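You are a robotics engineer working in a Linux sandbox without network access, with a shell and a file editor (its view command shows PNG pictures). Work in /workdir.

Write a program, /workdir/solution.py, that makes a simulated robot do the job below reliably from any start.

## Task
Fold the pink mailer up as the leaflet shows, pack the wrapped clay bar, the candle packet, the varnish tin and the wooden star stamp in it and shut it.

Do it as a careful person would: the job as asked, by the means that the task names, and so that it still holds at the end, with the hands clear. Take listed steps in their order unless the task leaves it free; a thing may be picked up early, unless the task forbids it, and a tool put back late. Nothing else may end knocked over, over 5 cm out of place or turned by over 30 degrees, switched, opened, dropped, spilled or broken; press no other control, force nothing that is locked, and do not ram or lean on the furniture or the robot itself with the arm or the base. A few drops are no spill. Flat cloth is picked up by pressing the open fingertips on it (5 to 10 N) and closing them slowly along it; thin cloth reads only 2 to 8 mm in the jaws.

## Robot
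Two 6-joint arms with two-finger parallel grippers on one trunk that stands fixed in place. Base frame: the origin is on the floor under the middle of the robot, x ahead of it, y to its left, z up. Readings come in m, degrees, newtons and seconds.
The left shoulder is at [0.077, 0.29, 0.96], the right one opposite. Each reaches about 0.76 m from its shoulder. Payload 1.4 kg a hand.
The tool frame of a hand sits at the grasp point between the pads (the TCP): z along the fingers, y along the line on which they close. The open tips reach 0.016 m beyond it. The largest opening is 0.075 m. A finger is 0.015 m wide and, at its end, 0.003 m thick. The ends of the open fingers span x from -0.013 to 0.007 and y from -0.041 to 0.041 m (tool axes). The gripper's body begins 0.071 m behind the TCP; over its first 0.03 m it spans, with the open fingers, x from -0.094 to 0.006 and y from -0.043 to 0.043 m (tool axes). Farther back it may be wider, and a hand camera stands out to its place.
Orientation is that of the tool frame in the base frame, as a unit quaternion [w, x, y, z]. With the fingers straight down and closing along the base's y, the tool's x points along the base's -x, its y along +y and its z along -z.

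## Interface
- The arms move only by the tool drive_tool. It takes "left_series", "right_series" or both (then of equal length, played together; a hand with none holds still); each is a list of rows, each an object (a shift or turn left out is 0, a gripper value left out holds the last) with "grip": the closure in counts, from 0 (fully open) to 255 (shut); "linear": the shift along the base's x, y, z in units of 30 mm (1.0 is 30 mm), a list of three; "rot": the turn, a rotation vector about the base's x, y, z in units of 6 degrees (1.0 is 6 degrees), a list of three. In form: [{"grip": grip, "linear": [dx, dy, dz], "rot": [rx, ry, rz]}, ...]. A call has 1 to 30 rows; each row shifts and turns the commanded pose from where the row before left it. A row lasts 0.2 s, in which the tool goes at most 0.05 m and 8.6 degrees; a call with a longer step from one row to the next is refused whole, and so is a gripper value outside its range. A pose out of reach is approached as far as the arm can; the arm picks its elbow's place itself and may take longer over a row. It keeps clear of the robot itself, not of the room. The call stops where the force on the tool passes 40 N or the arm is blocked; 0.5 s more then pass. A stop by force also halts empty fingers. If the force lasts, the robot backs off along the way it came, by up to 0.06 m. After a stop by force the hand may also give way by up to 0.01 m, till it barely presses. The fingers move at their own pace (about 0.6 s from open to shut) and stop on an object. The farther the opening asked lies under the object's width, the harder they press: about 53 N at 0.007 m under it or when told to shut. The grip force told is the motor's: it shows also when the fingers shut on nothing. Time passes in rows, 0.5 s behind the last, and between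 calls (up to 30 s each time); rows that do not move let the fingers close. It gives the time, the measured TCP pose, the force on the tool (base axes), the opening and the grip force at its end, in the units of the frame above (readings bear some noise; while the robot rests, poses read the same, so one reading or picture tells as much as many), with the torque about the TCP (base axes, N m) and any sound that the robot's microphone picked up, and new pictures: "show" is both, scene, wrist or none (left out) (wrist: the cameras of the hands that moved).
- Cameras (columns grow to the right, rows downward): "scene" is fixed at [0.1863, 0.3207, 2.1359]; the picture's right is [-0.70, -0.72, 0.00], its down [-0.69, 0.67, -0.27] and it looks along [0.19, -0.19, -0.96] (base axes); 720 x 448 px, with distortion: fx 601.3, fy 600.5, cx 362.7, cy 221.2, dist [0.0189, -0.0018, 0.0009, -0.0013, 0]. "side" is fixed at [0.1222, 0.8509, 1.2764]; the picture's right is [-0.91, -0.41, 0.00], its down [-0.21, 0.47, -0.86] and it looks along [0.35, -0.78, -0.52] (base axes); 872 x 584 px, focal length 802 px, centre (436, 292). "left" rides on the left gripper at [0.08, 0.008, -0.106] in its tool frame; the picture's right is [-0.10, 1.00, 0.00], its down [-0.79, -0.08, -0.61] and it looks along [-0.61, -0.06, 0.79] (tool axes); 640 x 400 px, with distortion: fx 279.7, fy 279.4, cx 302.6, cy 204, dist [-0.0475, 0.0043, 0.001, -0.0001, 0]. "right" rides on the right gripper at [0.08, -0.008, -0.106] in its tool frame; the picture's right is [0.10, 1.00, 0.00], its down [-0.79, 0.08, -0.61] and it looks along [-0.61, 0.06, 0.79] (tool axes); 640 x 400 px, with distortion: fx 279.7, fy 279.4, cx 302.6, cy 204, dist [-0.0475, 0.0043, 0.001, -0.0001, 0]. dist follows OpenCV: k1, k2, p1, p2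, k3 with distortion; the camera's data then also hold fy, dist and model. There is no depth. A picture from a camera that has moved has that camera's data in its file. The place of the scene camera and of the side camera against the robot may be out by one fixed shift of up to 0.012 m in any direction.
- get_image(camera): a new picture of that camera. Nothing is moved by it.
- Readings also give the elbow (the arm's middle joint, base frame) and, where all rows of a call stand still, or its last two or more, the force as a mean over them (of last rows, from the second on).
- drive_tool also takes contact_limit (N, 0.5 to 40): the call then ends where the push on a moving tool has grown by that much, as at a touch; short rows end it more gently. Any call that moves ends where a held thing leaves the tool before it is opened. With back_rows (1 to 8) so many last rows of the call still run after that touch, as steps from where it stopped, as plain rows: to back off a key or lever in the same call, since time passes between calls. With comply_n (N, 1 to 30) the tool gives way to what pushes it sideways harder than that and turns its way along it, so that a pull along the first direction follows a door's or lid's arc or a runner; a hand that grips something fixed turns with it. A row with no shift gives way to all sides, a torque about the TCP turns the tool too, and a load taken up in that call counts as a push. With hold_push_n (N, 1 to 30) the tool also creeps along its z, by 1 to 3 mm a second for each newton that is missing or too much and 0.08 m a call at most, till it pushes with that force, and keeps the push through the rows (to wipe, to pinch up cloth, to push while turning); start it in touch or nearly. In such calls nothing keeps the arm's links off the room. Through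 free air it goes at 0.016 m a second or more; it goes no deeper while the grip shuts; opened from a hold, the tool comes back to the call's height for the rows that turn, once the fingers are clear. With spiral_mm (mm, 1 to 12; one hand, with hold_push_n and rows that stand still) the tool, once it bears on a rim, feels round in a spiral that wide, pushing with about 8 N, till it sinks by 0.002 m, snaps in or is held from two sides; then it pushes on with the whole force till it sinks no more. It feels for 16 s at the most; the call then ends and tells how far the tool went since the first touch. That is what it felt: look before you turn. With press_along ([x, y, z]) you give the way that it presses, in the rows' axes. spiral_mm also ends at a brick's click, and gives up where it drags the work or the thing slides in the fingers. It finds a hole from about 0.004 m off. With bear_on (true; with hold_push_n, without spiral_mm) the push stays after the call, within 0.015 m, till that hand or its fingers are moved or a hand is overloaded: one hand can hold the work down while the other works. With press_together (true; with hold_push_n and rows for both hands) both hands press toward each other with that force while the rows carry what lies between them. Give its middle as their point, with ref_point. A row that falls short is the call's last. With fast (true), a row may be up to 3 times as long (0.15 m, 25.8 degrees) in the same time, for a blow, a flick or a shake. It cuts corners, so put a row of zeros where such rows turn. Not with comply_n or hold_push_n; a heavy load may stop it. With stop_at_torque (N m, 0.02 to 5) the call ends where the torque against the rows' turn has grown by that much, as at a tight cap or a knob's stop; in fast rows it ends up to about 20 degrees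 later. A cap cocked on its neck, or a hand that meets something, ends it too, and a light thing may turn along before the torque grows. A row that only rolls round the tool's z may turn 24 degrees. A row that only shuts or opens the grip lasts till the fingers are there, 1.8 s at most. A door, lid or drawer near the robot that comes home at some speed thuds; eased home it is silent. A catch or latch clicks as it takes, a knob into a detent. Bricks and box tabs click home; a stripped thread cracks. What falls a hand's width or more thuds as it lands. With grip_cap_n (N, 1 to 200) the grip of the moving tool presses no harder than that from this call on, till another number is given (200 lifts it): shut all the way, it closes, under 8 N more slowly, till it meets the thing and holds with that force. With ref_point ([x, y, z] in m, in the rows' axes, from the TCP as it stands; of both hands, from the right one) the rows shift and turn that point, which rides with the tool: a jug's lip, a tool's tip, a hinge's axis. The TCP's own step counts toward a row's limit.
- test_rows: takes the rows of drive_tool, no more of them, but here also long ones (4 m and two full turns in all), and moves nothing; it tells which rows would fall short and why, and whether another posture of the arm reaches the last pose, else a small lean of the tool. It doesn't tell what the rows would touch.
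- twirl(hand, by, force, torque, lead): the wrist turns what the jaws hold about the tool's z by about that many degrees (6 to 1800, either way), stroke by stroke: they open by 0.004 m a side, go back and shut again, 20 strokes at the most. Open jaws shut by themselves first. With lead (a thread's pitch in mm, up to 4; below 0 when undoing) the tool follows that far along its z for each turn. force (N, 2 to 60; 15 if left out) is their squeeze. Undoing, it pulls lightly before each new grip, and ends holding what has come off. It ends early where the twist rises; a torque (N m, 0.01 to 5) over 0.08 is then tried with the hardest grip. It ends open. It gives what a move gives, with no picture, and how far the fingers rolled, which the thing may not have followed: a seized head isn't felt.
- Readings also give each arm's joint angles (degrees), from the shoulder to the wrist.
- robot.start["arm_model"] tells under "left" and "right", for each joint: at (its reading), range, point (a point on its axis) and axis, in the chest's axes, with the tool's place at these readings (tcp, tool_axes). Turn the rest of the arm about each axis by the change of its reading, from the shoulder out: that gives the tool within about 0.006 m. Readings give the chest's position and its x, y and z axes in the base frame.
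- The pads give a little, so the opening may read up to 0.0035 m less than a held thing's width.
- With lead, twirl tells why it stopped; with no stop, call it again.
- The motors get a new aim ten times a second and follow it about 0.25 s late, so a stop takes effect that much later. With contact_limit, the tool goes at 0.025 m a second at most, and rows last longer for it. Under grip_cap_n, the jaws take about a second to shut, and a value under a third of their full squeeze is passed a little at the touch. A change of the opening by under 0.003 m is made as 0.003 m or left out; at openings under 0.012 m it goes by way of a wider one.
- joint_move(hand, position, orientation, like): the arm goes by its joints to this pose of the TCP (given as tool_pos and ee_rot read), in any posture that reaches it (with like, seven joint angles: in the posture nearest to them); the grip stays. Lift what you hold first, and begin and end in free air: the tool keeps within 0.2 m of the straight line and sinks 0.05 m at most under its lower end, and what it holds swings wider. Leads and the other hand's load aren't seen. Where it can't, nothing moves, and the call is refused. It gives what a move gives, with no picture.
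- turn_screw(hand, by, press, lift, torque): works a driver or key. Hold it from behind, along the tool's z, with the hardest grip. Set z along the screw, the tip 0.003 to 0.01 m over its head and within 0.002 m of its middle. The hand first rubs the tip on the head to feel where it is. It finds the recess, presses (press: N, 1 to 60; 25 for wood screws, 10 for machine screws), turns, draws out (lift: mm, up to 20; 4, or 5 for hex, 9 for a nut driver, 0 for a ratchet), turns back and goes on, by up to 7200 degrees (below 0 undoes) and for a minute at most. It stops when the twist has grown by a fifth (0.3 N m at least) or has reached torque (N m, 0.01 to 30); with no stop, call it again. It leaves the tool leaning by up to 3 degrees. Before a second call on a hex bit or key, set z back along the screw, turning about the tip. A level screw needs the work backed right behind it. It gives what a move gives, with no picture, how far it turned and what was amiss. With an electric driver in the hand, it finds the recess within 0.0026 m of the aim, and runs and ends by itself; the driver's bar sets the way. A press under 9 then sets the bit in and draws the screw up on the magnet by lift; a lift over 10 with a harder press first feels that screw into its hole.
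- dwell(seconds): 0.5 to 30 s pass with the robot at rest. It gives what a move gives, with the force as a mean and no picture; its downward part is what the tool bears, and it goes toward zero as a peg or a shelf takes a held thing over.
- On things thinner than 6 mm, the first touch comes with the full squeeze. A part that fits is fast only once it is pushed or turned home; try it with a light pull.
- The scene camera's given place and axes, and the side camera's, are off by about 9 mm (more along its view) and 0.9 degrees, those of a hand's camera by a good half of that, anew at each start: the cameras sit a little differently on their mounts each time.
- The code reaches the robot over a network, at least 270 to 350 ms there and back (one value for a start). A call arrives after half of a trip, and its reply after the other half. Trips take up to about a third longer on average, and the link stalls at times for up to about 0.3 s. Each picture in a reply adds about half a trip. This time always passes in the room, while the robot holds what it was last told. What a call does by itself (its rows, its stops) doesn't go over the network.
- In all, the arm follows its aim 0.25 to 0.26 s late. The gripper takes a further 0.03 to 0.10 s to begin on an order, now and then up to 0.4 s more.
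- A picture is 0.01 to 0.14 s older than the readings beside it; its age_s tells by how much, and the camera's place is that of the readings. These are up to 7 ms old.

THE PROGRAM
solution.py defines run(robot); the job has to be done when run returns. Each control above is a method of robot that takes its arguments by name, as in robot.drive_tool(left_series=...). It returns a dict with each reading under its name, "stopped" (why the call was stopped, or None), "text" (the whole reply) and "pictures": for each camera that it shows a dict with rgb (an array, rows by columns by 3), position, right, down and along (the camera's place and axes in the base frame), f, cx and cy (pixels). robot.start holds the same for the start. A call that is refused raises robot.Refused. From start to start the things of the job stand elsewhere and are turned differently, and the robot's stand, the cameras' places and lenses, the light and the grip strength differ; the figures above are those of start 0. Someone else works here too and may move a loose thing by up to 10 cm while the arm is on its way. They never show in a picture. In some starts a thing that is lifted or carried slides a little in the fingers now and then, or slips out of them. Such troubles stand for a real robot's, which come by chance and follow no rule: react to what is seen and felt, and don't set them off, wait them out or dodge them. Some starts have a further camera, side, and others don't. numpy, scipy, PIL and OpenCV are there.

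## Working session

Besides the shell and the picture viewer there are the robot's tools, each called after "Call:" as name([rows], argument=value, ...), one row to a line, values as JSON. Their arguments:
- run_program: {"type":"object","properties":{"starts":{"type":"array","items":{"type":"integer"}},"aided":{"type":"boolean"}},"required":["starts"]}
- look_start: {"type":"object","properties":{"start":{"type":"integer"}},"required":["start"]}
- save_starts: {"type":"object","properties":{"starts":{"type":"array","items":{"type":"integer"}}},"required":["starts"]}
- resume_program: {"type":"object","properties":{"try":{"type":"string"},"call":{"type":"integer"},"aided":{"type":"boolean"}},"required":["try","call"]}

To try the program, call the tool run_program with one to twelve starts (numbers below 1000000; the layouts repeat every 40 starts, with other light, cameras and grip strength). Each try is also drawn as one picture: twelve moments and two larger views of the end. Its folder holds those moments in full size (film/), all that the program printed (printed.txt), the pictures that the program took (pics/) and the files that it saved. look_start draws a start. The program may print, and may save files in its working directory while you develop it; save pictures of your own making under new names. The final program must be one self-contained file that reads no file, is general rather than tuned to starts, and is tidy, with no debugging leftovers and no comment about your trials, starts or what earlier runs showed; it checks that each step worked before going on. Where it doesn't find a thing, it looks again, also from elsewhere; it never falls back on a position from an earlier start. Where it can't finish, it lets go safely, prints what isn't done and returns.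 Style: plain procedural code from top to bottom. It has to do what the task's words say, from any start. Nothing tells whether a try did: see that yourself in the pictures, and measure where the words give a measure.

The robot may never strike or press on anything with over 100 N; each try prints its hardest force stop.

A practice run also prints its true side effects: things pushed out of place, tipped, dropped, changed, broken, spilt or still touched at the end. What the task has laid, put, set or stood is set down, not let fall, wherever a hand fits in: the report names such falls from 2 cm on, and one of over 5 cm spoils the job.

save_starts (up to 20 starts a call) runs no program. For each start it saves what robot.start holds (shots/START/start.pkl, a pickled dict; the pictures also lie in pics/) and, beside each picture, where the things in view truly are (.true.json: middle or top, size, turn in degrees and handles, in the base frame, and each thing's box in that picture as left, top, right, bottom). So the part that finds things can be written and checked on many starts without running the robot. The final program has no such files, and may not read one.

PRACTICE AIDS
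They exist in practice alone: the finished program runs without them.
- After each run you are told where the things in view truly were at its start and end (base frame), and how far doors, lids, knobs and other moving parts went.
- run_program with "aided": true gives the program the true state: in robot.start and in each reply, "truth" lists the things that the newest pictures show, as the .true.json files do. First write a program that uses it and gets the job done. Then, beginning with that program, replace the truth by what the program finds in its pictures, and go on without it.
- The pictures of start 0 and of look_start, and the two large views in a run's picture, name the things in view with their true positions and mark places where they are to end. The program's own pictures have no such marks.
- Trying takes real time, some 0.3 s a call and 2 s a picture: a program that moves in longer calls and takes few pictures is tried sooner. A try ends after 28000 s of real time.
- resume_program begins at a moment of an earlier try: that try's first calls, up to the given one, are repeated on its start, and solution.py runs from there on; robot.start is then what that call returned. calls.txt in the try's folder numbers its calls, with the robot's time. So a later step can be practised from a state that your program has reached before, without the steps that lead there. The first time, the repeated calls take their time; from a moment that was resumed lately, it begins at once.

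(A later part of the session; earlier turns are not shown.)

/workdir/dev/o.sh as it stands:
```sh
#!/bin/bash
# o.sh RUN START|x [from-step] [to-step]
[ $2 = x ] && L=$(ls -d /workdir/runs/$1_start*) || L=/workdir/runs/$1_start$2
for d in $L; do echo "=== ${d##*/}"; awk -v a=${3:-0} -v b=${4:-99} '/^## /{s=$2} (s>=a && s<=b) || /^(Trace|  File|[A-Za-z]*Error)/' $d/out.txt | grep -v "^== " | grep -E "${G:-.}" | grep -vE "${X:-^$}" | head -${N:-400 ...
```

Call:
run_program(starts=[230,231,233,235,236,237,238,239,240,241,242,245], aided=true)

```text
start 230: the program ran to its end; ended at 1372 s after 707 calls; force stops 0; side effects: none; picture: runs/100_start230/film.png
truly, at the start (base frame, m): pink mailer middle [0.462, -0.069, 0.741], turned 147.0 degrees; wrapped clay bar middle [0.428, 0.216, 0.749], turned -23.0 degrees; pink mailer inside top [0.46, -0.073, 0.743], turned 147.0 degrees; candle packet middle [0.339, 0.2, 0.749], turned 89.0 degrees; varnish tin middle [0.665, -0.344, 0.749], turned 127.0 degrees; wooden star stamp middle [0.427, -0.48, 0.749], turned -126.0 degrees; pink mailer right inner wall middle [0.304, 0.033, 0.741], turned to 0.0 degrees (shut 90.0, open 0.0); pink mailer right wall top middle [0.331, 0.015, 0.741], turned to 0.0 degrees (shut 90.0, open 0.0); pink mailer right outer wall middle [0.359, -0.002, 0.741], turned to -0.0 degrees (shut 90.0, open 0.0); pink mailer right front ear middle [0.412, 0.064, 0.741], turned to -0.0 degrees (shut 90.0, open 0.0); pink mailer right back ear middle [0.32, -0.078, 0.741], turned to 0.0 degrees (shut 90.0, open 0.0); pink mailer right lid wing middle [0.282, -0.157, 0.741], turned to 0.0 degrees (shut 90.0, open 0.0); pink mailer front wall middle [0.509, 0.003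, 0.741], turned to 0.0 degrees (shut 90.0, open 0.0); pink mailer lid middle [0.369, -0.212, 0.741], turned to -0.0 degrees (shut 90.0, open 0.0); pink mailer tuck flap middle [0.326, -0.28, 0.741], turned to -0.0 degrees (shut 90.0, open 0.0); pink mailer back wall middle [0.415, -0.142, 0.741], turned to -0.0 degrees (shut 90.0, open 0.0)
truly, at the end (base frame, m): pink mailer middle [0.425, 0.0, 0.741], turned -68.0 degrees; wrapped clay bar middle [0.435, 0.038, 0.752], turned 111.0 degrees; pink mailer inside top [0.428, 0.001, 0.743], turned -68.0 degrees; candle packet middle [0.389, 0.016, 0.752], turned -69.0 degrees; varnish tin middle [0.463, -0.034, 0.752], turned -162.0 degrees; wooden star stamp middle [0.414, -0.054, 0.752], turned -69.0 degrees; roller hand crank middle [0.444, 0.588, 0.761], turned -82.0 degrees; roller side plate middle [0.56, 0.619, 0.758], turned -90.0 degrees; cheek rest middle [0.56, 0.615, 0.746], turned -90.0 degrees
truly, parts that move: pink mailer right inner wall turns from 90 (shut) to 0 (open) degrees: 0 at the start, 0 to 104.3 on the way, 89.6 at the end; pink mailer right wall top turns from 90 (shut) to 0 (open) degrees: 0 at the start, 0 to 99.5 on the way, 89.7 at the end; pink mailer right outer wall turns from 90 (shut) to 0 (open) degrees: -0 at the start, -0 to 90.4 on the way, 89.5 at the end; pink mailer right front ear turns from 90 (shut) to 0 (open) degrees: -0 at the start, -19.7 to 172 on the way, 89.5 at the end; pink mailer right back ear turns from 90 (shut) to 0 (open) degrees: 0 at the start, -7.3 to 149.1 on the way, 89.5 at the end; pink mailer right lid wing turns from 90 (shut) to 0 (open) degrees: 0 at the start, 0 to 172 on the way, 99.9 at the end; pink mailer front wall turns from 90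 (shut) to 0 (open) degrees: 0 at the start, 0 to 143.8 on the way, 89.4 at the end; pink mailer lid turns from 90 (shut) to 0 (open) degrees: -0 at the start, -61 to 91.5 on the way, 91.5 at the end

start 231: the program ran to its end; ended at 1273 s after 672 calls; force stops 0; side effects: none; picture: runs/100_start231/film.png
truly, at the start (base frame, m): pink mailer middle [0.474, -0.033, 0.741], turned -122.0 degrees; wrapped clay bar middle [0.362, 0.157, 0.749], turned -53.0 degrees; pink mailer inside top [0.478, -0.035, 0.743], turned -122.0 degrees; candle packet middle [0.522, 0.235, 0.749], turned -115.0 degrees; varnish tin middle [0.362, -0.322, 0.749], turned 34.0 degrees; wooden star stamp middle [0.658, -0.295, 0.749], turned 22.0 degrees; pink mailer right front ear middle [0.341, -0.084, 0.741], turned to -0.0 degrees (shut 90.0, open 0.0); pink mailer right inner wall middle [0.374, -0.192, 0.741], turned to 0.0 degrees (shut 90.0, open 0.0); pink mailer right wall top middle [0.391, -0.164, 0.741], turned to 0.0 degrees (shut 90.0, open 0.0); pink mailer right outer wall middle [0.408, -0.137, 0.741], turned to -0.0 degrees (shut 90.0, open 0.0); pink mailer front wall middle [0.402, 0.013, 0.741], turned to 0.0 degrees (shut 90.0, open 0.0); pink mailer right back ear middle [0.484, -0.175, 0.741], turned to 0.0 degrees (shut 90.0, open 0.0); pink mailer back wall middle [0.547, -0.079, 0.741], turned to -0.0 degrees (shut 90.0, open 0.0); pink mailer right lid wing middle [0.563, -0.212, 0.741], turned to 0.0 degrees (shut 90.0, open 0.0); pink mailer left front ear middle [0.464, 0.11, 0.741], turned to -0.0 degrees (shut 90.0, open 0.0); pink mailer left outer wall middle [0.54, 0.071, 0.741], turned to -0.0 degrees (shut 90.0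, open 0.0)
truly, at the end (base frame, m): pink mailer middle [0.427, -0.002, 0.741], turned -71.0 degrees; wrapped clay bar middle [0.439, 0.036, 0.752], turned 110.0 degrees; pink mailer inside top [0.43, -0.001, 0.743], turned -71.0 degrees; candle packet middle [0.394, 0.019, 0.752], turned -75.0 degrees; varnish tin middle [0.463, -0.036, 0.752], turned 96.0 degrees; wooden star stamp middle [0.416, -0.053, 0.752], turned 108.0 degrees; roller hand crank middle [0.494, 0.588, 0.761], turned -82.0 degrees; roller side plate middle [0.61, 0.619, 0.758], turned -90.0 degrees
truly, parts that move: pink mailer right front ear turns from 90 (shut) to 0 (open) degrees: -0 at the start, -19.7 to 172 on the way, 89.5 at the end; pink mailer right inner wall turns from 90 (shut) to 0 (open) degrees: 0 at the start, 0 to 106.5 on the way, 89.9 at the end; pink mailer right wall top turns from 90 (shut) to 0 (open) degrees: 0 at the start, 0 to 99.4 on the way, 89.4 at the end; pink mailer right outer wall turns from 90 (shut) to 0 (open) degrees: -0 at the start, -0 to 90.4 on the way, 89.5 at the end; pink mailer front wall turns from 90 (shut) to 0 (open) degrees: 0 at the start, 0 to 143.8 on the way, 89.4 at the end; pink mailer right back ear turns from 90 (shut) to 0 (open) degrees: 0 at the start, -0.8 to 146.2 on the way, 89.5 at the end; pink mailer back wall turns from 90 (shut) to 0 (open) degrees: -0 at the start, -0 to 139.2 on the way, 90.9 at the end; pink mailer right lid wing turns from 90 (shut) to 0 (open) degrees: 0 at the start, 0 to 172 on the way, 99.8 at the end

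start 233: the program ran to its end; ended at 1344 s after 698 calls; force stops 0; side effects: none; picture: runs/100_start233/film.png
truly, at the start (base frame, m): pink mailer middle [0.293, -0.08, 0.741], turned -114.0 degrees; wrapped clay bar middle [0.501, 0.096, 0.749], turned 178.0 degrees; pink mailer inside top [0.297, -0.081, 0.743], turned -114.0 degrees; candle packet middle [0.234, 0.137, 0.749], turned 53.0 degrees; varnish tin middle [0.434, -0.481, 0.749], turned -30.0 degrees; wooden star stamp middle [0.277, -0.452, 0.749], turned 58.0 degrees; pink mailer left front ear middle [0.262, 0.059, 0.741], turned to -0.0 degrees (shut 90.0, open 0.0); pink mailer left outer wall middle [0.342, 0.033, 0.741], turned to -0.0 degrees (shut 90.0, open 0.0); pink mailer left wall top middle [0.356, 0.063, 0.741], turned to 0.0 degrees (shut 90.0, open 0.0); pink mailer front wall middle [0.215, -0.045, 0.741], turned to 0.0 degrees (shut 90.0, open 0.0); pink mailer left inner wall middle [0.369, 0.092, 0.741], turned to 0.0 degrees (shut 90.0, open 0.0); pink mailer right back ear middle [0.325, -0.219, 0.741], turned to 0.0 degrees (shut 90.0, open 0.0); pink mailer right wall top middle [0.231, -0.223, 0.741], turned to 0.0 degrees (shut 90.0, open 0.0); pink mailer right inner wall middle [0.218, -0.252, 0.741], turned to 0.0 degrees (shut 90.0, open 0.0); pink mailer left back ear middle [0.417, -0.009, 0.741], turned to 0.0 degrees (shut 90.0, open 0.0); pink mailer right outer wall middle [0.244, -0.193, 0.741], turned to -0.0 degrees (shut 90.0, open 0.0)
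truly, at the end (base frame, m): pink mailer middle [0.425, -0.016, 0.741], turned -71.0 degrees; wrapped clay bar middle [0.434, 0.022, 0.752], turned -71.0 degrees; pink mailer inside top [0.429, -0.014, 0.743], turned -71.0 degrees; candle packet middle [0.393, 0.005, 0.752], turned 104.0 degrees; varnish tin middle [0.46, -0.051, 0.752], turned 20.0 degrees; wooden star stamp middle [0.412, -0.067, 0.752], turned 19.0 degrees
truly, parts that move: pink mailer left front ear turns from 90 (shut) to 0 (open) degrees: -0 at the start, -10.2 to 172 on the way, 89.5 at the end; pink mailer left outer wall turns from 90 (shut) to 0 (open) degrees: -0 at the start, -0 to 90.4 on the way, 89.5 at the end; pink mailer left wall top turns from 90 (shut) to 0 (open) degrees: 0 at the start, 0 to 99.4 on the way, 88.8 at the end; pink mailer front wall turns from 90 (shut) to 0 (open) degrees: 0 at the start, -0.1 to 142.1 on the way, 89.4 at the end; pink mailer left inner wall turns from 90 (shut) to 0 (open) degrees: 0 at the start, 0 to 109.1 on the way, 90.5 at the end; pink mailer right back ear turns from 90 (shut) to 0 (open) degrees: 0 at the start, -8 to 154.3 on the way, 89.5 at the end; pink mailer right wall top turns from 90 (shut) to 0 (open) degrees: 0 at the start, 0 to 99.5 on the way, 88.4 at the end; pink mailer right inner wall turns from 90 (shut) to 0 (open) degrees: 0 at the start, 0 to 110.6 on the way, 90.9 at the end

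start 235: the program ran to its end; ended at 1286 s after 661 calls; force stops 0; side effects: none; picture: runs/100_start235/film.png
truly, at the start (base frame, m): pink mailer middle [0.473, -0.073, 0.741], turned 65.0 degrees; wrapped clay bar middle [0.616, 0.271, 0.749], turned -137.0 degrees; pink mailer inside top [0.47, -0.071, 0.743], turned 65.0 degrees; candle packet middle [0.273, 0.324, 0.749], turned 36.0 degrees; varnish tin middle [0.298, -0.205, 0.749], turned 93.0 degrees; wooden star stamp middle [0.523, -0.277, 0.749], turned -75.0 degrees; pink mailer tuck flap middle [0.245, 0.033, 0.741], turned to -0.0 degrees (shut 90.0, open 0.0); pink mailer right lid wing middle [0.361, 0.093, 0.741], turned to 0.0 degrees (shut 90.0, open 0.0); pink mailer lid middle [0.319, -0.001, 0.741], turned to -0.0 degrees (shut 90.0, open 0.0); pink mailer left lid wing middle [0.274, -0.095, 0.741], turned to 0.0 degrees (shut 90.0, open 0.0); pink mailer back wall middle [0.395, -0.037, 0.741], turned to -0.0 degrees (shut 90.0, open 0.0); pink mailer right back ear middle [0.445, 0.067, 0.741], turned to 0.0 degrees (shut 90.0, open 0.0); pink mailer left back ear middle [0.348, -0.141, 0.741], turned to 0.0 degrees (shut 90.0, open 0.0); pink mailer left inner wall middle [0.394, -0.243, 0.741], turned to 0.0 degrees (shut 90.0, open 0.0); pink mailer right outer wall middle [0.525, 0.039, 0.741], turned to -0.0 degrees (shut 90.0, open 0.0); pink mailer right wall top middle [0.539, 0.069, 0.741], turned to 0.0 degrees (shut 90.0, open 0.0)
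truly, at the end (base frame, m): pink mailer middle [0.428, -0.006, 0.741], turned -69.0 degrees; wrapped clay bar middle [0.437, 0.032, 0.752], turned -69.0 degrees; pink mailer inside top [0.432, -0.004, 0.743], turned -69.0 degrees; candle packet middle [0.395, 0.015, 0.752], turned 106.0 degrees; varnish tin middle [0.463, -0.039, 0.752], turned 112.0 degrees; wooden star stamp middle [0.415, -0.056, 0.752], turned -68.0 degrees; roller side plate middle [0.51, 0.719, 0.758], turned -90.0 degrees; cheek rest middle [0.51, 0.715, 0.746], turned -90.0 degrees
truly, parts that move: pink mailer tuck flap turns from 90 (shut) to 0 (open) degrees: -0 at the start, -4.2 to 132.7 on the way, 88.1 at the end; pink mailer right lid wing turns from 90 (shut) to 0 (open) degrees: 0 at the start, 0 to 172 on the way, 99.6 at the end; pink mailer lid turns from 90 (shut) to 0 (open) degrees: -0 at the start, -62.1 to 91.5 on the way, 91.5 at the end; pink mailer left lid wing turns from 90 (shut) to 0 (open) degrees: 0 at the start, 0 to 172 on the way, 103.2 at the end; pink mailer back wall turns from 90 (shut) to 0 (open) degrees: -0 at the start, -0 to 141.3 on the way, 90.9 at the end; pink mailer right back ear turns from 90 (shut) to 0 (open) degrees: 0 at the start, -0.7 to 148.6 on the way, 89.5 at the end; pink mailer left back ear turns from 90 (shut) to 0 (open) degrees: 0 at the start, -8 to 148.4 on the way, 89.5 at the end; pink mailer left inner wall turns from 90 (shut) to 0 (open) degrees: 0 at the start, 0 to 109.8 on the way, 90.8 at the end

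start 236: the program ran to its end; ended at 1215 s after 628 calls; force stops 0; side effects: none; picture: runs/100_start236/film.png
truly, at the start (base frame, m): pink mailer middle [0.445, 0.007, 0.741], turned -113.0 degrees; wrapped clay bar middle [0.461, 0.266, 0.749], turned 21.0 degrees; pink mailer inside top [0.449, 0.006, 0.743], turned -113.0 degrees; candle packet middle [0.573, 0.275, 0.749], turned -92.0 degrees; varnish tin middle [0.458, -0.342, 0.749], turned -175.0 degrees; wooden star stamp middle [0.537, -0.373, 0.749], turned -170.0 degrees; pink mailer right front ear middle [0.323, -0.066, 0.741], turned to -0.0 degrees (shut 90.0, open 0.0); pink mailer right inner wall middle [0.372, -0.166, 0.741], turned to 0.0 degrees (shut 90.0, open 0.0); pink mailer right wall top middle [0.385, -0.137, 0.741], turned to 0.0 degrees (shut 90.0, open 0.0); pink mailer right outer wall middle [0.398, -0.106, 0.741], turned to -0.0 degrees (shut 90.0, open 0.0); pink mailer right back ear middle [0.479, -0.132, 0.741], turned to 0.0 degrees (shut 90.0, open 0.0); pink mailer front wall middle [0.366, 0.04, 0.741], turned to 0.0 degrees (shut 90.0, open 0.0); pink mailer back wall middle [0.525, -0.026, 0.741], turned to -0.0 degrees (shut 90.0, open 0.0); roller hand crank middle [0.494, 0.638, 0.761], turned -82.0 degrees; pink mailer right lid wing middle [0.563, -0.155, 0.741], turned to 0.0 degrees (shut 90.0, open 0.0); pink mailer left front ear middle [0.412, 0.146, 0.741], turned to -0.0 degrees (shut 90.0, open 0.0)
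truly, at the end (base frame, m): pink mailer middle [0.416, -0.002, 0.741], turned -69.0 degrees; wrapped clay bar middle [0.424, 0.034, 0.752], turned 112.0 degrees; pink mailer inside top [0.419, -0.001, 0.743], turned -69.0 degrees; candle packet middle [0.382, 0.016, 0.752], turned -72.0 degrees; varnish tin middle [0.452, -0.035, 0.752], turned -157.0 degrees; wooden star stamp middle [0.404, -0.054, 0.752], turned -158.0 degrees; roller hand crank middle [0.494, 0.638, 0.761], turned -82.0 degrees
truly, parts that move: pink mailer right front ear turns from 90 (shut) to 0 (open) degrees: -0 at the start, -9.4 to 172 on the way, 89.5 at the end; pink mailer right inner wall turns from 90 (shut) to 0 (open) degrees: 0 at the start, 0 to 108.5 on the way, 90.5 at the end; pink mailer right wall top turns from 90 (shut) to 0 (open) degrees: 0 at the start, 0 to 99.5 on the way, 88.8 at the end; pink mailer right outer wall turns from 90 (shut) to 0 (open) degrees: -0 at the start, -0.1 to 90.4 on the way, 89.5 at the end; pink mailer right back ear turns from 90 (shut) to 0 (open) degrees: 0 at the start, -2.8 to 149.8 on the way, 89.5 at the end; pink mailer front wall turns from 90 (shut) to 0 (open) degrees: 0 at the start, -1 to 139.4 on the way, 89.4 at the end; pink mailer back wall turns from 90 (shut) to 0 (open) degrees: -0 at the start, -0 to 141.7 on the way, 90.9 at the end; pink mailer right lid wing turns from 90 (shut) to 0 (open) degrees: 0 at the start, 0 to 172 on the way, 99.7 at the end

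start 237: the program ran to its end; ended at 1363 s after 683 calls; force stops 0; side effects: none; picture: runs/100_start237/film.png
truly, at the start (base frame, m): pink mailer middle [0.352, 0.039, 0.741], turned -115.0 degrees; wrapped clay bar middle [0.574, 0.283, 0.749], turned -67.0 degrees; pink mailer inside top [0.355, 0.038, 0.743], turned -115.0 degrees; candle packet middle [0.55, 0.151, 0.749], turned -158.0 degrees; varnish tin middle [0.555, -0.249, 0.749], turned -146.0 degrees; wooden star stamp middle [0.377, -0.251, 0.749], turned 18.0 degrees; pink mailer right wall top middle [0.287, -0.102, 0.741], turned to 0.0 degrees (shut 90.0, open 0.0); pink mailer right inner wall middle [0.273, -0.132, 0.741], turned to 0.0 degrees (shut 90.0, open 0.0); pink mailer left front ear middle [0.323, 0.179, 0.741], turned to -0.0 degrees (shut 90.0, open 0.0); pink mailer right outer wall middle [0.3, -0.072, 0.741], turned to -0.0 degrees (shut 90.0, open 0.0); pink mailer left outer wall middle [0.403, 0.151, 0.741], turned to -0.0 degrees (shut 90.0, open 0.0); pink mailer left wall top middle [0.417, 0.181, 0.741], turned to 0.0 degrees (shut 90.0, open 0.0); pink mailer right back ear middle [0.381, -0.1, 0.741], turned to 0.0 degrees (shut 90.0, open 0.0); pink mailer left inner wall middle [0.43, 0.21, 0.741], turned to 0.0 degrees (shut 90.0, open 0.0); pink mailer right front ear middle [0.227, -0.03, 0.741], turned to -0.0 degrees (shut 90.0, open 0.0); pink mailer front wall middle [0.274, 0.075, 0.741], turned to 0.0 degrees (shut 90.0, open 0.0)
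truly, at the end (base frame, m): pink mailer middle [0.439, 0.001, 0.741], turned -68.0 degrees; wrapped clay bar middle [0.445, 0.036, 0.752], turned 112.0 degrees; pink mailer inside top [0.443, 0.003, 0.743], turned -68.0 degrees; candle packet middle [0.408, 0.021, 0.752], turned -72.0 degrees; varnish tin middle [0.475, -0.033, 0.752], turned -90.0 degrees; wooden star stamp middle [0.429, -0.05, 0.752], turned 21.0 degrees; roller hand crank middle [0.394, 0.689, 0.761], turned -82.0 degrees; roller side plate middle [0.51, 0.719, 0.758], turned -90.0 degrees; cheek rest middle [0.51, 0.715, 0.746], turned -90.0 degrees
truly, parts that move: pink mailer right wall top turns from 90 (shut) to 0 (open) degrees: 0 at the start, 0 to 99.5 on the way, 88.8 at the end; pink mailer right inner wall turns from 90 (shut) to 0 (open) degrees: 0 at the start, 0 to 107.3 on the way, 90.5 at the end; pink mailer left front ear turns from 90 (shut) to 0 (open) degrees: -0 at the start, -16.1 to 172 on the way, 89.5 at the end; pink mailer right outer wall turns from 90 (shut) to 0 (open) degrees: -0 at the start, -0 to 90.4 on the way, 89.5 at the end; pink mailer left outer wall turns from 90 (shut) to 0 (open) degrees: -0 at the start, -0 to 90.5 on the way, 89.5 at the end; pink mailer left wall top turns from 90 (shut) to 0 (open) degrees: 0 at the start, 0 to 94.4 on the way, 87.2 at the end; pink mailer right back ear turns from 90 (shut) to 0 (open) degrees: 0 at the start, -0.8 to 145.3 on the way, 89.5 at the end; pink mailer left inner wall turns from 90 (shut) to 0 (open) degrees: 0 at the start, 0 to 109.9 on the way, 92.1 at the end

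start 238: the program ran to its end; ended at 1443 s after 762 calls; force stops 0; side effects: none; picture: runs/100_start238/film.png
truly, at the start (base frame, m): pink mailer middle [0.467, -0.057, 0.741], turned 180.0 degrees; wrapped clay bar middle [0.369, 0.179, 0.749], turned -84.0 degrees; pink mailer inside top [0.467, -0.061, 0.743], turned 180.0 degrees; candle packet middle [0.451, 0.111, 0.749], turned 16.0 degrees; varnish tin middle [0.54, -0.389, 0.749], turned 165.0 degrees; wooden star stamp middle [0.454, -0.382, 0.749], turned -24.0 degrees; pink mailer right front ear middle [0.353, 0.028, 0.741], turned to -0.0 degrees (shut 90.0, open 0.0); pink mailer right inner wall middle [0.279, -0.057, 0.741], turned to -0.0 degrees (shut 90.0, open 0.0); pink mailer right wall top middle [0.311, -0.057, 0.741], turned to -0.0 degrees (shut 90.0, open 0.0); pink mailer right outer wall middle [0.344, -0.057, 0.741], turned to -0.0 degrees (shut 90.0, open 0.0); pink mailer front wall middle [0.467, 0.028, 0.741], turned to 0.0 degrees (shut 90.0, open 0.0); pink mailer right back ear middle [0.352, -0.142, 0.741], turned to 0.0 degrees (shut 90.0, open 0.0); pink mailer back wall middle [0.467, -0.144, 0.741], turned to -0.0 degrees (shut 90.0, open 0.0); pink mailer right lid wing middle [0.363, -0.228, 0.741], turned to 0.0 degrees (shut 90.0, open 0.0); pink mailer tuck flap middle [0.466, -0.309, 0.741], turned to -0.0 degrees (shut 90.0, open 0.0); pink mailer left front ear middle [0.582, 0.027, 0.741], turned to -0.0 degrees (shut 90.0, open 0.0)
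truly, at the end (base frame, m): pink mailer middle [0.412, 0.004, 0.741], turned -68.0 degrees; wrapped clay bar middle [0.419, 0.041, 0.752], turned 112.0 degrees; pink mailer inside top [0.416, 0.005, 0.743], turned -68.0 degrees; candle packet middle [0.371, 0.023, 0.752], turned 112.0 degrees; varnish tin middle [0.447, -0.034, 0.752], turned -121.0 degrees; wooden star stamp middle [0.404, -0.049, 0.752], turned 111.0 degrees; roller hand crank middle [0.494, 0.588, 0.761], turned -82.0 degrees
truly, parts that move: pink mailer right front ear turns from 90 (shut) to 0 (open) degrees: -0 at the start, -18.1 to 172 on the way, 89.5 at the end; pink mailer right inner wall turns from 90 (shut) to 0 (open) degrees: -0 at the start, -0 to 109.7 on the way, 90.2 at the end; pink mailer right wall top turns from 90 (shut) to 0 (open) degrees: -0 at the start, -0.1 to 99.6 on the way, 89.1 at the end; pink mailer right outer wall turns from 90 (shut) to 0 (open) degrees: -0 at the start, -0 to 90.4 on the way, 89.5 at the end; pink mailer front wall turns from 90 (shut) to 0 (open) degrees: 0 at the start, -0.5 to 143.1 on the way, 89.4 at the end; pink mailer right back ear turns from 90 (shut) to 0 (open) degrees: 0 at the start, -2.9 to 146.8 on the way, 89.5 at the end; pink mailer back wall turns from 90 (shut) to 0 (open) degrees: -0 at the start, -0 to 138.7 on the way, 90.9 at the end; pink mailer right lid wing turns from 90 (shut) to 0 (open) degrees: 0 at the start, 0 to 172 on the way, 99.7 at the end

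start 239: the program ran to its end; ended at 1347 s after 688 calls; force stops 1, the hardest at 40 N; side effects: none; picture: runs/100_start239/film.png
truly, at the start (base frame, m): pink mailer middle [0.428, -0.127, 0.741], turned -116.0 degrees; wrapped clay bar middle [0.478, 0.19, 0.749], turned 25.0 degrees; pink mailer inside top [0.432, -0.129, 0.743], turned -116.0 degrees; candle packet middle [0.674, 0.135, 0.749], turned 34.0 degrees; varnish tin middle [0.369, -0.522, 0.749], turned -155.0 degrees; wooden star stamp middle [0.514, -0.424, 0.749], turned -38.0 degrees; pink mailer left front ear middle [0.401, 0.013, 0.741], turned to -0.0 degrees (shut 90.0, open 0.0); pink mailer front wall middle [0.351, -0.09, 0.741], turned to 0.0 degrees (shut 90.0, open 0.0); pink mailer left outer wall middle [0.481, -0.016, 0.741], turned to -0.0 degrees (shut 90.0, open 0.0); pink mailer left wall top middle [0.495, 0.014, 0.741], turned to 0.0 degrees (shut 90.0, open 0.0); pink mailer left inner wall middle [0.509, 0.043, 0.741], turned to 0.0 degrees (shut 90.0, open 0.0); pink mailer right front ear middle [0.302, -0.194, 0.741], turned to -0.0 degrees (shut 90.0, open 0.0); pink mailer right inner wall middle [0.347, -0.297, 0.741], turned to 0.0 degrees (shut 90.0, open 0.0); pink mailer right wall top middle [0.361, -0.268, 0.741], turned to 0.0 degrees (shut 90.0, open 0.0); pink mailer left back ear middle [0.554, -0.06, 0.741], turned to 0.0 degrees (shut 90.0, open 0.0); pink mailer right outer wall middle [0.375, -0.238, 0.741], turned to -0.0 degrees (shut 90.0, open 0.0)
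truly, at the end (base frame, m): pink mailer middle [0.437, 0.0, 0.741], turned -70.0 degrees; wrapped clay bar middle [0.448, 0.036, 0.752], turned 109.0 degrees; pink mailer inside top [0.44, 0.001, 0.743], turned -70.0 degrees; candle packet middle [0.404, 0.022, 0.752], turned 105.0 degrees; varnish tin middle [0.469, -0.034, 0.752], turned -103.0 degrees; wooden star stamp middle [0.426, -0.05, 0.752], turned 21.0 degrees; roller hand crank middle [0.494, 0.538, 0.761], turned -82.0 degrees; roller side plate middle [0.61, 0.569, 0.758], turned -90.0 degrees; cheek rest middle [0.61, 0.565, 0.746], turned -90.0 degrees
truly, parts that move: pink mailer left front ear turns from 90 (shut) to 0 (open) degrees: -0 at the start, -19.1 to 172 on the way, 89.5 at the end; pink mailer front wall turns from 90 (shut) to 0 (open) degrees: 0 at the start, 0 to 143.5 on the way, 89.4 at the end; pink mailer left outer wall turns from 90 (shut) to 0 (open) degrees: -0 at the start, -0 to 90.5 on the way, 89.5 at the end; pink mailer left wall top turns from 90 (shut) to 0 (open) degrees: 0 at the start, 0 to 96.3 on the way, 87.7 at the end; pink mailer left inner wall turns from 90 (shut) to 0 (open) degrees: 0 at the start, 0 to 107.8 on the way, 91.6 at the end; pink mailer right front ear turns from 90 (shut) to 0 (open) degrees: -0 at the start, -19.1 to 172 on the way, 89.5 at the end; pink mailer right inner wall turns from 90 (shut) to 0 (open) degrees: 0 at the start, 0 to 110.8 on the way, 90.6 at the end; pink mailer right wall top turns from 90 (shut) to 0 (open) degrees: 0 at the start, -0.1 to 99.5 on the way, 88.7 at the end

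start 240: the program ran to its end; ended at 1241 s after 626 calls; force stops 0; side effects: none; picture: runs/100_start240/film.png
truly, at the start (base frame, m): pink mailer middle [0.428, 0.015, 0.741], turned -51.0 degrees; wrapped clay bar middle [0.538, 0.466, 0.749], turned -46.0 degrees; pink mailer inside top [0.431, 0.018, 0.743], turned -51.0 degrees; candle packet middle [0.451, 0.301, 0.749], turned -18.0 degrees; varnish tin middle [0.582, -0.219, 0.749], turned -3.0 degrees; wooden star stamp middle [0.405, -0.34, 0.749], turned -125.0 degrees; pink mailer front wall middle [0.362, -0.039, 0.741], turned to 0.0 degrees (shut 90.0, open 0.0); pink mailer right front ear middle [0.436, -0.127, 0.741], turned to -0.0 degrees (shut 90.0, open 0.0); pink mailer left front ear middle [0.29, 0.051, 0.741], turned to -0.0 degrees (shut 90.0, open 0.0); pink mailer right outer wall middle [0.506, -0.08, 0.741], turned to -0.0 degrees (shut 90.0, open 0.0); pink mailer left outer wall middle [0.351, 0.111, 0.741], turned to -0.0 degrees (shut 90.0, open 0.0); pink mailer right wall top middle [0.527, -0.105, 0.741], turned to 0.0 degrees (shut 90.0, open 0.0); pink mailer left wall top middle [0.33, 0.136, 0.741], turned to 0.0 degrees (shut 90.0, open 0.0); pink mailer right inner wall middle [0.548, -0.13, 0.741], turned to 0.0 degrees (shut 90.0, open 0.0); pink mailer back wall middle [0.495, 0.07, 0.741], turned to -0.0 degrees (shut 90.0, open 0.0); pink mailer left inner wall middle [0.309, 0.161, 0.741], turned to 0.0 degrees (shut 90.0, open 0.0)
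truly, at the end (base frame, m): pink mailer middle [0.427, 0.0, 0.741], turned -69.0 degrees; wrapped clay bar middle [0.433, 0.036, 0.752], turned -67.0 degrees; pink mailer inside top [0.43, 0.001, 0.743], turned -69.0 degrees; candle packet middle [0.392, 0.021, 0.752], turned 108.0 degrees; varnish tin middle [0.461, -0.035, 0.752], turned 47.0 degrees; wooden star stamp middle [0.416, -0.053, 0.752], turned -68.0 degrees; roller hand crank middle [0.494, 0.739, 0.761], turned -82.0 degrees
truly, parts that move: pink mailer front wall turns from 90 (shut) to 0 (open) degrees: 0 at the start, 0 to 129.8 on the way, 89.4 at the end; pink mailer right front ear turns from 90 (shut) to 0 (open) degrees: -0 at the start, -1 to 172 on the way, 89.5 at the end; pink mailer left front ear turns from 90 (shut) to 0 (open) degrees: -0 at the start, -1.1 to 171.6 on the way, 89.5 at the end; pink mailer right outer wall turns from 90 (shut) to 0 (open) degrees: -0 at the start, -0 to 90.5 on the way, 89.5 at the end; pink mailer left outer wall turns from 90 (shut) to 0 (open) degrees: -0 at the start, -0 to 90.4 on the way, 89.5 at the end; pink mailer right wall top turns from 90 (shut) to 0 (open) degrees: 0 at the start, 0 to 96 on the way, 87.7 at the end; pink mailer left wall top turns from 90 (shut) to 0 (open) degrees: 0 at the start, -0.1 to 99.4 on the way, 87.9 at the end; pink mailer right inner wall turns from 90 (shut) to 0 (open) degrees: 0 at the start, 0 to 108.1 on the way, 91.6 at the end

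start 241: the program ran to its end; ended at 1390 s after 704 calls; force stops 0; side effects: none; picture: runs/100_start241/film.png
truly, at the start (base frame, m): pink mailer middle [0.382, -0.031, 0.741], turned -111.0 degrees; wrapped clay bar middle [0.3, 0.255, 0.749], turned -34.0 degrees; pink mailer inside top [0.386, -0.033, 0.743], turned -111.0 degrees; candle packet middle [0.47, 0.27, 0.749], turned -3.0 degrees; varnish tin middle [0.443, -0.277, 0.749], turned -22.0 degrees; wooden star stamp middle [0.429, -0.359, 0.749], turned 29.0 degrees; pink mailer front wall middle [0.302, 0.0, 0.741], turned to 0.0 degrees (shut 90.0, open 0.0); pink mailer left front ear middle [0.345, 0.107, 0.741], turned to -0.0 degrees (shut 90.0, open 0.0); pink mailer right outer wall middle [0.337, -0.146, 0.741], turned to -0.0 degrees (shut 90.0, open 0.0); pink mailer right wall top middle [0.325, -0.176, 0.741], turned to 0.0 degrees (shut 90.0, open 0.0); pink mailer right front ear middle [0.261, -0.107, 0.741], turned to -0.0 degrees (shut 90.0, open 0.0); pink mailer right inner wall middle [0.314, -0.207, 0.741], turned to 0.0 degrees (shut 90.0, open 0.0); pink mailer left outer wall middle [0.427, 0.083, 0.741], turned to -0.0 degrees (shut 90.0, open 0.0); pink mailer right back ear middle [0.419, -0.169, 0.741], turned to 0.0 degrees (shut 90.0, open 0.0); pink mailer left wall top middle [0.439, 0.114, 0.741], turned to 0.0 degrees (shut 90.0, open 0.0); pink mailer left inner wall middle [0.451, 0.144, 0.741], turned to 0.0 degrees (shut 90.0, open 0.0)
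truly, at the end (base frame, m): pink mailer middle [0.43, 0.007, 0.741], turned -67.0 degrees; wrapped clay bar middle [0.441, 0.044, 0.752], turned 111.0 degrees; pink mailer inside top [0.433, 0.008, 0.743], turned -67.0 degrees; candle packet middle [0.394, 0.025, 0.752], turned 112.0 degrees; varnish tin middle [0.466, -0.024, 0.752], turned 49.0 degrees; wooden star stamp middle [0.421, -0.042, 0.752], turned 114.0 degrees
truly, parts that move: pink mailer front wall turns from 90 (shut) to 0 (open) degrees: 0 at the start, -0.8 to 139.8 on the way, 89.4 at the end; pink mailer left front ear turns from 90 (shut) to 0 (open) degrees: -0 at the start, -10.3 to 172 on the way, 89.5 at the end; pink mailer right outer wall turns from 90 (shut) to 0 (open) degrees: -0 at the start, -0 to 90.4 on the way, 89.5 at the end; pink mailer right wall top turns from 90 (shut) to 0 (open) degrees: 0 at the start, 0 to 99.1 on the way, 88.1 at the end; pink mailer right front ear turns from 90 (shut) to 0 (open) degrees: -0 at the start, -10.3 to 172 on the way, 89.5 at the end; pink mailer right inner wall turns from 90 (shut) to 0 (open) degrees: 0 at the start, 0 to 108.2 on the way, 91.2 at the end; pink mailer left outer wall turns from 90 (shut) to 0 (open) degrees: -0 at the start, -0 to 90.5 on the way, 89.6 at the end; pink mailer right back ear turns from 90 (shut) to 0 (open) degrees: 0 at the start, -0.8 to 139.2 on the way, 89.5 at the end

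start 242: the program ran to its end; ended at 944 s after 475 calls; force stops 0; side effects: none; picture: runs/100_start242/film.png
truly, at the start (base frame, m): pink mailer middle [0.474, 0.039, 0.741], turned -58.0 degrees; wrapped clay bar middle [0.413, 0.441, 0.749], turned 101.0 degrees; pink mailer inside top [0.477, 0.041, 0.743], turned -58.0 degrees; candle packet middle [0.723, 0.311, 0.749], turned 90.0 degrees; varnish tin middle [0.378, -0.139, 0.749], turned 5.0 degrees; wooden star stamp middle [0.47, -0.213, 0.749], turned -57.0 degrees; pink mailer left inner wall middle [0.375, 0.199, 0.741], turned to 0.0 degrees (shut 90.0, open 0.0); pink mailer left front ear middle [0.342, 0.092, 0.741], turned to -0.0 degrees (shut 90.0, open 0.0); pink mailer left wall top middle [0.392, 0.171, 0.741], turned to 0.0 degrees (shut 90.0, open 0.0); pink mailer left outer wall middle [0.409, 0.144, 0.741], turned to -0.0 degrees (shut 90.0, open 0.0); pink mailer front wall middle [0.401, -0.006, 0.741], turned to 0.0 degrees (shut 90.0, open 0.0); pink mailer left back ear middle [0.486, 0.181, 0.741], turned to 0.0 degrees (shut 90.0, open 0.0); pink mailer right front ear middle [0.462, -0.103, 0.741], turned to -0.0 degrees (shut 90.0, open 0.0); pink mailer back wall middle [0.547, 0.084, 0.741], turned to -0.0 degrees (shut 90.0, open 0.0); pink mailer left lid wing middle [0.565, 0.217, 0.741], turned to 0.0 degrees (shut 90.0, open 0.0); pink mailer right outer wall middle [0.539, -0.066, 0.741], turned to -0.0 degrees (shut 90.0, open 0.0)
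truly, at the end (base frame, m): pink mailer middle [0.414, 0.046, 0.741], turned -84.0 degrees; wrapped clay bar middle [0.413, 0.441, 0.749], turned 101.0 degrees; pink mailer inside top [0.418, 0.046, 0.743], turned -84.0 degrees; candle packet middle [0.488, 0.365, 0.749], turned 144.0 degrees; varnish tin middle [0.393, -0.376, 0.749], turned 5.0 degrees; wooden star stamp middle [0.514, -0.357, 0.749], turned -52.0 degrees; pink mailer left inner wall middle [0.398, 0.212, 0.801], turned to 1.1 degrees (shut 90.0, open 0.0); pink mailer left wall top middle [0.4, 0.188, 0.78], turned to 1.0 degrees (shut 90.0, open 0.0); pink mailer left outer wall middle [0.403, 0.162, 0.76], turned to 38.0 degrees (shut 90.0, open 0.0); pink mailer left front ear middle [0.363, 0.13, 0.776], turned to 93.0 degrees (shut 90.0, open 0.0); pink mailer left back ear middle [0.452, 0.145, 0.778], turned to 77.9 degrees (shut 90.0, open 0.0)
truly, parts that move: pink mailer left inner wall turns from 90 (shut) to 0 (open) degrees: 0 at the start, 0 to 7.3 on the way, 1.1 at the end; pink mailer left front ear turns from 90 (shut) to 0 (open) degrees: -0 at the start, -7.7 to 172 on the way, 93 at the end; pink mailer left wall top turns from 90 (shut) to 0 (open) degrees: 0 at the start, 0 to 8.3 on the way, 1 at the end; pink mailer left outer wall turns from 90 (shut) to 0 (open) degrees: -0 at the start, -0 to 86.5 on the way, 38 at the end; pink mailer front wall turns from 90 (shut) to 0 (open) degrees: 0 at the start, -0.3 to 138.6 on the way, 70.3 at the end; pink mailer left back ear turns from 90 (shut) to 0 (open) degrees: 0 at the start, -8.8 to 146.3 on the way, 77.9 at the end; pink mailer right front ear turns from 90 (shut) to 0 (open) degrees: -0 at the start, -7.7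 to 172 on the way, 92.8 at the end; pink mailer back wall turns from 90 (shut) to 0 (open) degrees: -0 at the start, -0 to 141.7 on the way, 63.3 at the end

start 245: the program ran to its end; ended at 1250 s after 638 calls; force stops 0; side effects: none; picture: runs/100_start245/film.png
truly, at the start (base frame, m): pink mailer middle [0.372, -0.114, 0.741], turned -120.0 degrees; wrapped clay bar middle [0.301, 0.11, 0.749], turned 110.0 degrees; pink mailer inside top [0.375, -0.116, 0.743], turned -120.0 degrees; candle packet middle [0.467, 0.191, 0.749], turned 33.0 degrees; varnish tin middle [0.392, -0.406, 0.749], turned 35.0 degrees; wooden star stamp middle [0.334, -0.505, 0.749], turned -91.0 degrees; pink mailer front wall middle [0.298, -0.071, 0.741], turned to 0.0 degrees (shut 90.0, open 0.0); pink mailer left front ear middle [0.356, 0.028, 0.741], turned to -0.0 degrees (shut 90.0, open 0.0); pink mailer right inner wall middle [0.277, -0.277, 0.741], turned to 0.0 degrees (shut 90.0, open 0.0); pink mailer right back ear middle [0.387, -0.256, 0.741], turned to 0.0 degrees (shut 90.0, open 0.0); pink mailer right wall top middle [0.294, -0.249, 0.741], turned to 0.0 degrees (shut 90.0, open 0.0); pink mailer right outer wall middle [0.31, -0.22, 0.741], turned to -0.0 degrees (shut 90.0, open 0.0); pink mailer left outer wall middle [0.433, -0.007, 0.741], turned to -0.0 degrees (shut 90.0, open 0.0); pink mailer right lid wing middle [0.468, -0.289, 0.741], turned to 0.0 degrees (shut 90.0, open 0.0); pink mailer right front ear middle [0.241, -0.171, 0.741], turned to -0.0 degrees (shut 90.0, open 0.0); pink mailer left wall top middle [0.45, 0.021, 0.741], turned to 0.0 degrees (shut 90.0, open 0.0)
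truly, at the end (base frame, m): pink mailer middle [0.428, -0.001, 0.741], turned -67.0 degrees; wrapped clay bar middle [0.438, 0.036, 0.752], turned -66.0 degrees; pink mailer inside top [0.431, 0.001, 0.743], turned -67.0 degrees; candle packet middle [0.391, 0.014, 0.752], turned 109.0 degrees; varnish tin middle [0.464, -0.033, 0.752], turned 75.0 degrees; wooden star stamp middle [0.417, -0.052, 0.752], turned -67.0 degrees; roller hand crank middle [0.444, 0.588, 0.761], turned -82.0 degrees; roller side plate middle [0.56, 0.619, 0.758], turned -90.0 degrees; cheek rest middle [0.56, 0.615, 0.746], turned -90.0 degrees
truly, parts that move: pink mailer front wall turns from 90 (shut) to 0 (open) degrees: 0 at the start, 0 to 143.1 on the way, 89.4 at the end; pink mailer left front ear turns from 90 (shut) to 0 (open) degrees: -0 at the start, -18.1 to 172 on the way, 89.5 at the end; pink mailer right inner wall turns from 90 (shut) to 0 (open) degrees: 0 at the start, 0 to 110.6 on the way, 90.8 at the end; pink mailer right back ear turns from 90 (shut) to 0 (open) degrees: 0 at the start, -8.5 to 149.5 on the way, 89.5 at the end; pink mailer right wall top turns from 90 (shut) to 0 (open) degrees: 0 at the start, 0 to 99.6 on the way, 88.5 at the end; pink mailer right outer wall turns from 90 (shut) to 0 (open) degrees: -0 at the start, -0 to 90.4 on the way, 89.5 at the end; pink mailer left outer wall turns from 90 (shut) to 0 (open) degrees: -0 at the start, -0 to 90.4 on the way, 89.5 at the end; pink mailer right lid wing turns from 90 (shut) to 0 (open) degrees: 0 at the start, 0 to 172 on the way, 99.9 at the end
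```

```bash
cd /workdir; G="Setback|   at|Not done|folded, packed|passed its|Trace|Error" W=200 dev/o.sh 100 x | head -90; W=230 dev/o.sh 100 242 6 10 | cut -c1-230 | head -120
```

```text
=== 100_start230
The mailer is folded, packed and shut.
=== 100_start231
Setback: a finger has landed on the clay bar
 at clear_away:2190>park:1373>pick_up:1309
The mailer is folded, packed and shut.
=== 100_start233
Setback: the star stamp has slipped out of the jaws
 at pack:2215>put_in:1393>carry:1329
Setback: the star stamp has slipped out of the jaws
 at pack:2215>put_in:1393>carry:1329
The mailer is folded, packed and shut.
=== 100_start235
The mailer is folded, packed and shut.
=== 100_start236
The mailer is folded, packed and shut.
=== 100_start237
Setback: the candle packet does not come to rest
 at pack:2215>put_in:1396>set_down:1344
The mailer is folded, packed and shut.
=== 100_start238
Setback: the jaws have missed the candle packet
 at clear_away:2190>park:1373>pick_up:1313
Setback: the back wall is not held upright
 at lock_side:1948
Setback: a move was cut short: stopped in row 2 (right hand): the arm was blocked
 at lock_side:1940>hold_by_ears:1926>clamp_ears:1850>cut_short:323
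The mailer is folded, packed and shut.
=== 100_start239
 ! 116 drive_tool stopped in row 29 (left hand): the force on the tool passed its limit at 40 N 
Setback: the back wall is not held upright
 at lock_side:1948
The mailer is folded, packed and shut.
=== 100_start240
The mailer is folded, packed and shut.
=== 100_start241
Setback: the jaws have missed the star stamp
 at pack:2215>put_in:1388>pick_up:1313
The mailer is folded, packed and shut.
=== 100_start242
Setback: the right ears and flap have not stayed
 at fold_ears:1822
Setback: the inner wall does not come home
 at lock_side:1955>squeeze_home:1889
Setback: the mailer is not as it was left
 at inspect:1190
Setback: the mailer is not as it was left
 at inspect:1190
Setback: the mailer is not as it was left
 at inspect:1190
Setback: the mailer is not as it was left
 at inspect:1190
Not done: roll and lock the right wall; roll and lock the left wall; pack the clay bar; pack the candle packet; pack the varnish tin; pack the star stamp; see that all four things are in; fold the lid
=== 100_start245
The mailer is folded, packed and shut.
=== 100_start242
## 6 raise_long_walls
[204] seat |l [-42 254 5] e[2 -1 1] F[0 -4 -9] w49.7 | 
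[206] top |l [-37 250 29] e[-1 1 -1] F[0 -4 4] w49.9 | dM[0 0 0] B=3 LID=4
[210] pinch lid |l [-1 184 92] e[0 5 -3] F[1 -3 -1] w2.3 | 
[212] back |l [-2 23 159] e[-2 -15 3] F[0 -5 -5] w2.6 |r [22 -28 1] e[-4 -2 -3] F[0 2 -20] w0.0 | dM[-1 1 1] B=107 LID=-9 TK=-5
[217] tilt |l [2 199 60] e[2 -1 0] F[1 1 2] w2.2 | dM[0 4 1] t25 B=44
[219] pinch front wall |r [2 -60 52] e[2 0 -1] F[2 2 0] w2.0 | 
[222] front |l [-1 194 70] e[-1 1 0] F[0 -1 3] w2.3 |r [0 -54 13] e[0 -9 3] F[-2 2 -5] w2.2 | dM[0 6 1] t4 F=138 B=34 LID=-9 TK=-3 LFE=-8 RFE=-8
[225] back |l [-4 17 135] e[-4 -4 6] F[2 -1 -22] w2.2 |r [-3 -73 9] e[-3 -14 -7] F[-1 1 -5] w2.0 | dM[1 17 2] F=82 B=142 LID=-61 LBE=-9
[233] inspect v10 err[-0.4 0.1 -0.2] || [444.7 -62.5 -5.3] F=76 B=72 LID=-26 LBE=-3
## 7 fold_ears right
[236] unmoved -168 [-2.3 0.4 0 ]
[238] pinch front wall |r [51 -60 26] e[1 -1 0] F[0 0 -2] w2.1 | 
[248] unmoved 10460 [-6 -9 0]
[250] pinch front wall |l [-50 -61 23] e[0 -2 -2] F[0 0 -1] w2.0 | 
[259] inspect v11 err[-1.1 -0.9 -0.1] || [419 0.6 -90.3] F=81 B=65 LBE=-3
[263] ear |r [55 -48 31] e[-3 -6 2] F[-2 -2 -3] w0.0 | dM[2 -1 0] F=81 B=65 RFE=172 RBE=-3
[269] ear |r [65 64 36] e[7 9 3] F[-7 7 -11] w0.0 | dM[27 19 0] F=85 B=48 RFE=93 RBE=82
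[274] nudge |r [74 46 19] e[-2 -19 -10] F[-2 1 1] w0.0 | dM[27 20 0] F=85 B=64 RFE=93 RBE=42
[281] raised |r [93 1 96] e[0 1 4] F[-4 1 -1] w0.0 |l [-63 -61 11] e[-12 -8 -14] F[0 -1 -7] w2.0 | dM[18 1 -1] t1 F=82 B=51 RFE=93 RBE=79 RO=75 RT=8 RI=6
[286] inspect v12 err[-0.8 -0.3 0.5] || [417 17.6 -90.3] F=82 B=53 LBE=-3 RFE=93
Setback: the right ears and flap have not stayed
 at fold_ears:1822
[287] setback |l [-46 -59 11] e[-13 -9 -14] F[0 -1 -7] w2.0 |r [137 -69 168] e[1 1 -1] F[0 0 0] w75.0 | dM[0 -1 0] F=82 B=53 LBE=-3 RFE=93
[299] inspect v13 err[-3 0.5 0.2] || [419 15.6 -90.3] F=76 B=53 LID=-28 LBE=-3 RFE=93
[302] unmoved -1094 [-4 -6.1 0 ]
[304] pinch front wall |l [-47 -56 26] e[3 3 1] F[0 0 -1] w2.1 | 
[313] inspect v14 err[-1 -1.3 -0.2] || [429 3.6 -89.3] F=80 B=55 LBE=-3 RFE=93
[317] ear |r [91 97 51] e[33 42 18] F[-12 8 -14] w0.0 | dM[0 1 2] t8 F=88 B=34 LID=-29 RBE=87 RO=17 RT=71 RI=23
[323] inspect v15 err[-2.2 -0.6 -0.2] || [427 1.6 -91.3] F=80 B=54 LBE=-3 RFE=93 RT=34 RI=9
## 8 fold_ears left
[331] unmoved -387 [-0.8 3 0 ]
[333] pinch front wall |r [57 -57 25] e[-1 2 0] F[1 -1 1] w2.1 | 
[338] inspect v16 err[-0.3 0.7 0.1] RO+23 || [427 2.6 -91.3] F=80 B=55 RFE=93 RBE=47 RO=29 RT=34 RI=9
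[342] ear |l [-55 -49 30] e[3 -7 1] F[2 -2 -3] w0.0 | dM[-1 0 0] F=80 LFE=172 LBE=-3 RFE=93 RBE=47 RO=29 RT=34 RI=9
[348] ear |l [-59 62 37] e[-1 6 4] F[4 5 -8] w0.0 | dM[-1 -1 0] F=80 B=46 LFE=93 LBE=146 RFE=93 RO=29 RT=34
[353] nudge |l [-82 67 30] e[-6 2 0] F[4 -3 -2] w0.0 | dM[-3 -1 1] t1 F=81 B=92 LFE=93 LBE=78 RFE=93
[360] raised |l [-92 -3 96] e[2 -3 4] F[3 1 -2] w0.0 |r [61 -60 22] e[1 -3 -4] F[0 0 -12] w2.1 | dM[-4 -1 1] F=81 LFE=93 LBE=88 LO=86 LT=6 LI=5 RFE=93 RBE=46 RO=15 RT=34
[365] inspect v17 err[-0.1 -0.7 1.3] RO+39 || [429 -0.4 -92.3] F=81 B=65 LFE=93 RFE=93 RBE=46 RO=15 RT=34 RI=9
## 9 lock_side right
[370] inspect v18 err[-1.2 -0.4 0.9] RO+39 || [429 -0.4 -92.3] F=88 B=64 LFE=93 RFE=93 RBE=46 RO=15 RT=34 RI=9
[377] light g14.8 |l [-92 15 27] e[-1 -1 0] F[0 0 1] w2.5 | 
[381] firm 5 g59.1 |l [-91 6 7] e[-1 -1 4] F[1 2 -14] w2.1 | dM[0 -1 0] F=88 B=85 LFE=91 LBE=91 LO=39 RFE=93 RBE=45 RO=9
[388] inspect v19 err[-1.4 -1.6 0.6] || [429 -0.4 -92.3] F=88 B=85 LFE=91 LBE=91 LO=39 RFE=93
[388] back 83.7 | 
[396] over |r [104 -5 28] e[32 -5 -10] F[-4 -2 2] w45.8 | dM[13 -5 0] LFE=92 LBE=91 LO=39 RFE=106 RBE=46 RO=9 RT=102 RI=15
[399] roll |r [114 -6 18] e[31 -6 0] F[-4 2 -15] w24.6 | dM[13 -5 0] LFE=92 LBE=91 LO=39 RFE=93 RBE=63 RT=118 RI=12
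[401] shut |r [133 -5 23] e[42 -5 5] F[-6 1 -12] w2.1 | dM[13 -5 0] LFE=92 LBE=91 LO=39 RFE=93 RBE=48 RT=99
Setback: the inner wall does not come home
 at lock_side:1955>squeeze_home:1889
[402] setback |l [-101 8 7] e[-10 2 4] F[1 -2 -9] w2.2 |r [133 -5 23] e[42 -5 5] F[-6 1 -12] w2.1 | dM[13 -5 0] LFE=92 LBE=91 LO=39 RFE=93 RBE=48 RT=99
[418] inspect v20 NONE || [415.2 43.6 -84.3] F=70 B=63 LID=-31 LFE=93 LBE=78 LO=38 RFE=93
[422] inspect v21 NONE || [415.2 43.6 -84.3] F=70 B=63 LID=-31 LFE=93 LBE=78 LO=38
Setback: the mailer is not as it was left
 at inspect:1190
[423] setback |l [-155 -30 206] e[0 0 0] F[-1 0 -1] w75.0 |r [472 -155 241] e[0 -1 1] F[0 0 -1] w36.0 | dM[45 14 -7] F=70 B=63 LID=-31 LFE=93 LBE=78 LO=38
[433] inspect v22 NONE || [415.2 43.6 -84.3] F=70 B=63 LID=-31 LFE=93 LBE=78 LO=38 RFE=93
[437] inspect v23 NONE || [415.2 43.6 -84.3] F=70 B=63 LID=-31 LFE=93 LBE=78 LO=38
Setback: the mailer is not as it was left
 at inspect:1190
[438] setback |l [-155 -29 204] e[0 0 -1] F[-1 0 0] w75.0 |r [473 -154 242] e[0 0 2] F[0 0 -1] w36.0 | dM[45 14 -7] F=70 B=63 LID=-31 LFE=93 LBE=78 LO=38
[448] inspect v24 NONE || [415.2 43.6 -84.3] F=70 B=63 LID=-31 LFE=93 LBE=78 LO=38 RFE=93
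[453] inspect v25 NONE || [415.2 43.6 -84.3] F=70 B=63 LID=-31 LFE=93 LBE=78 LO=38
Setback: the mailer is not as it was left
 at inspect:1190
[454] setback |l [-155 -30 206] e[0 0 0] F[-1 0 0] w75.0 |r [473 -153 242] e[0 1 2] F[0 0 -1] w36.0 | dM[45 14 -7] F=70 B=63 LID=-31 LFE=93 LBE=78 LO=38
[465] inspect v26 NONE || [415.2 43.6 -84.3] F=70 B=63 LID=-31 LFE=93 LBE=78 LO=38 RFE=93
[469] inspect v27 NONE || [415.2 43.6 -84.3] F=70 B=63 LID=-31 LFE=93 LBE=78 LO=38
Setback: the mailer is not as it was left
 at inspect:1190
[470] setback |l [-155 -30 206] e[0 0 0] F[-1 0 0] w75.0 |r [473 -153 241] e[0 1 1] F[0 0 -1] w36.0 | dM[45 14 -7] F=70 B=63 LID=-31 LFE=93 LBE=78 LO=38
Not done: roll and lock the right wall; roll and lock the left wall; pack the clay bar; pack the candle packet; pack the varnish tin; pack the star stamp; see that all four things are in; fold the lid's flaps; shut the lid
[475] END | dM[45 14 -7] LFE=93 LBE=78 LO=38
clock 943.5 cpu 57.99358605
```

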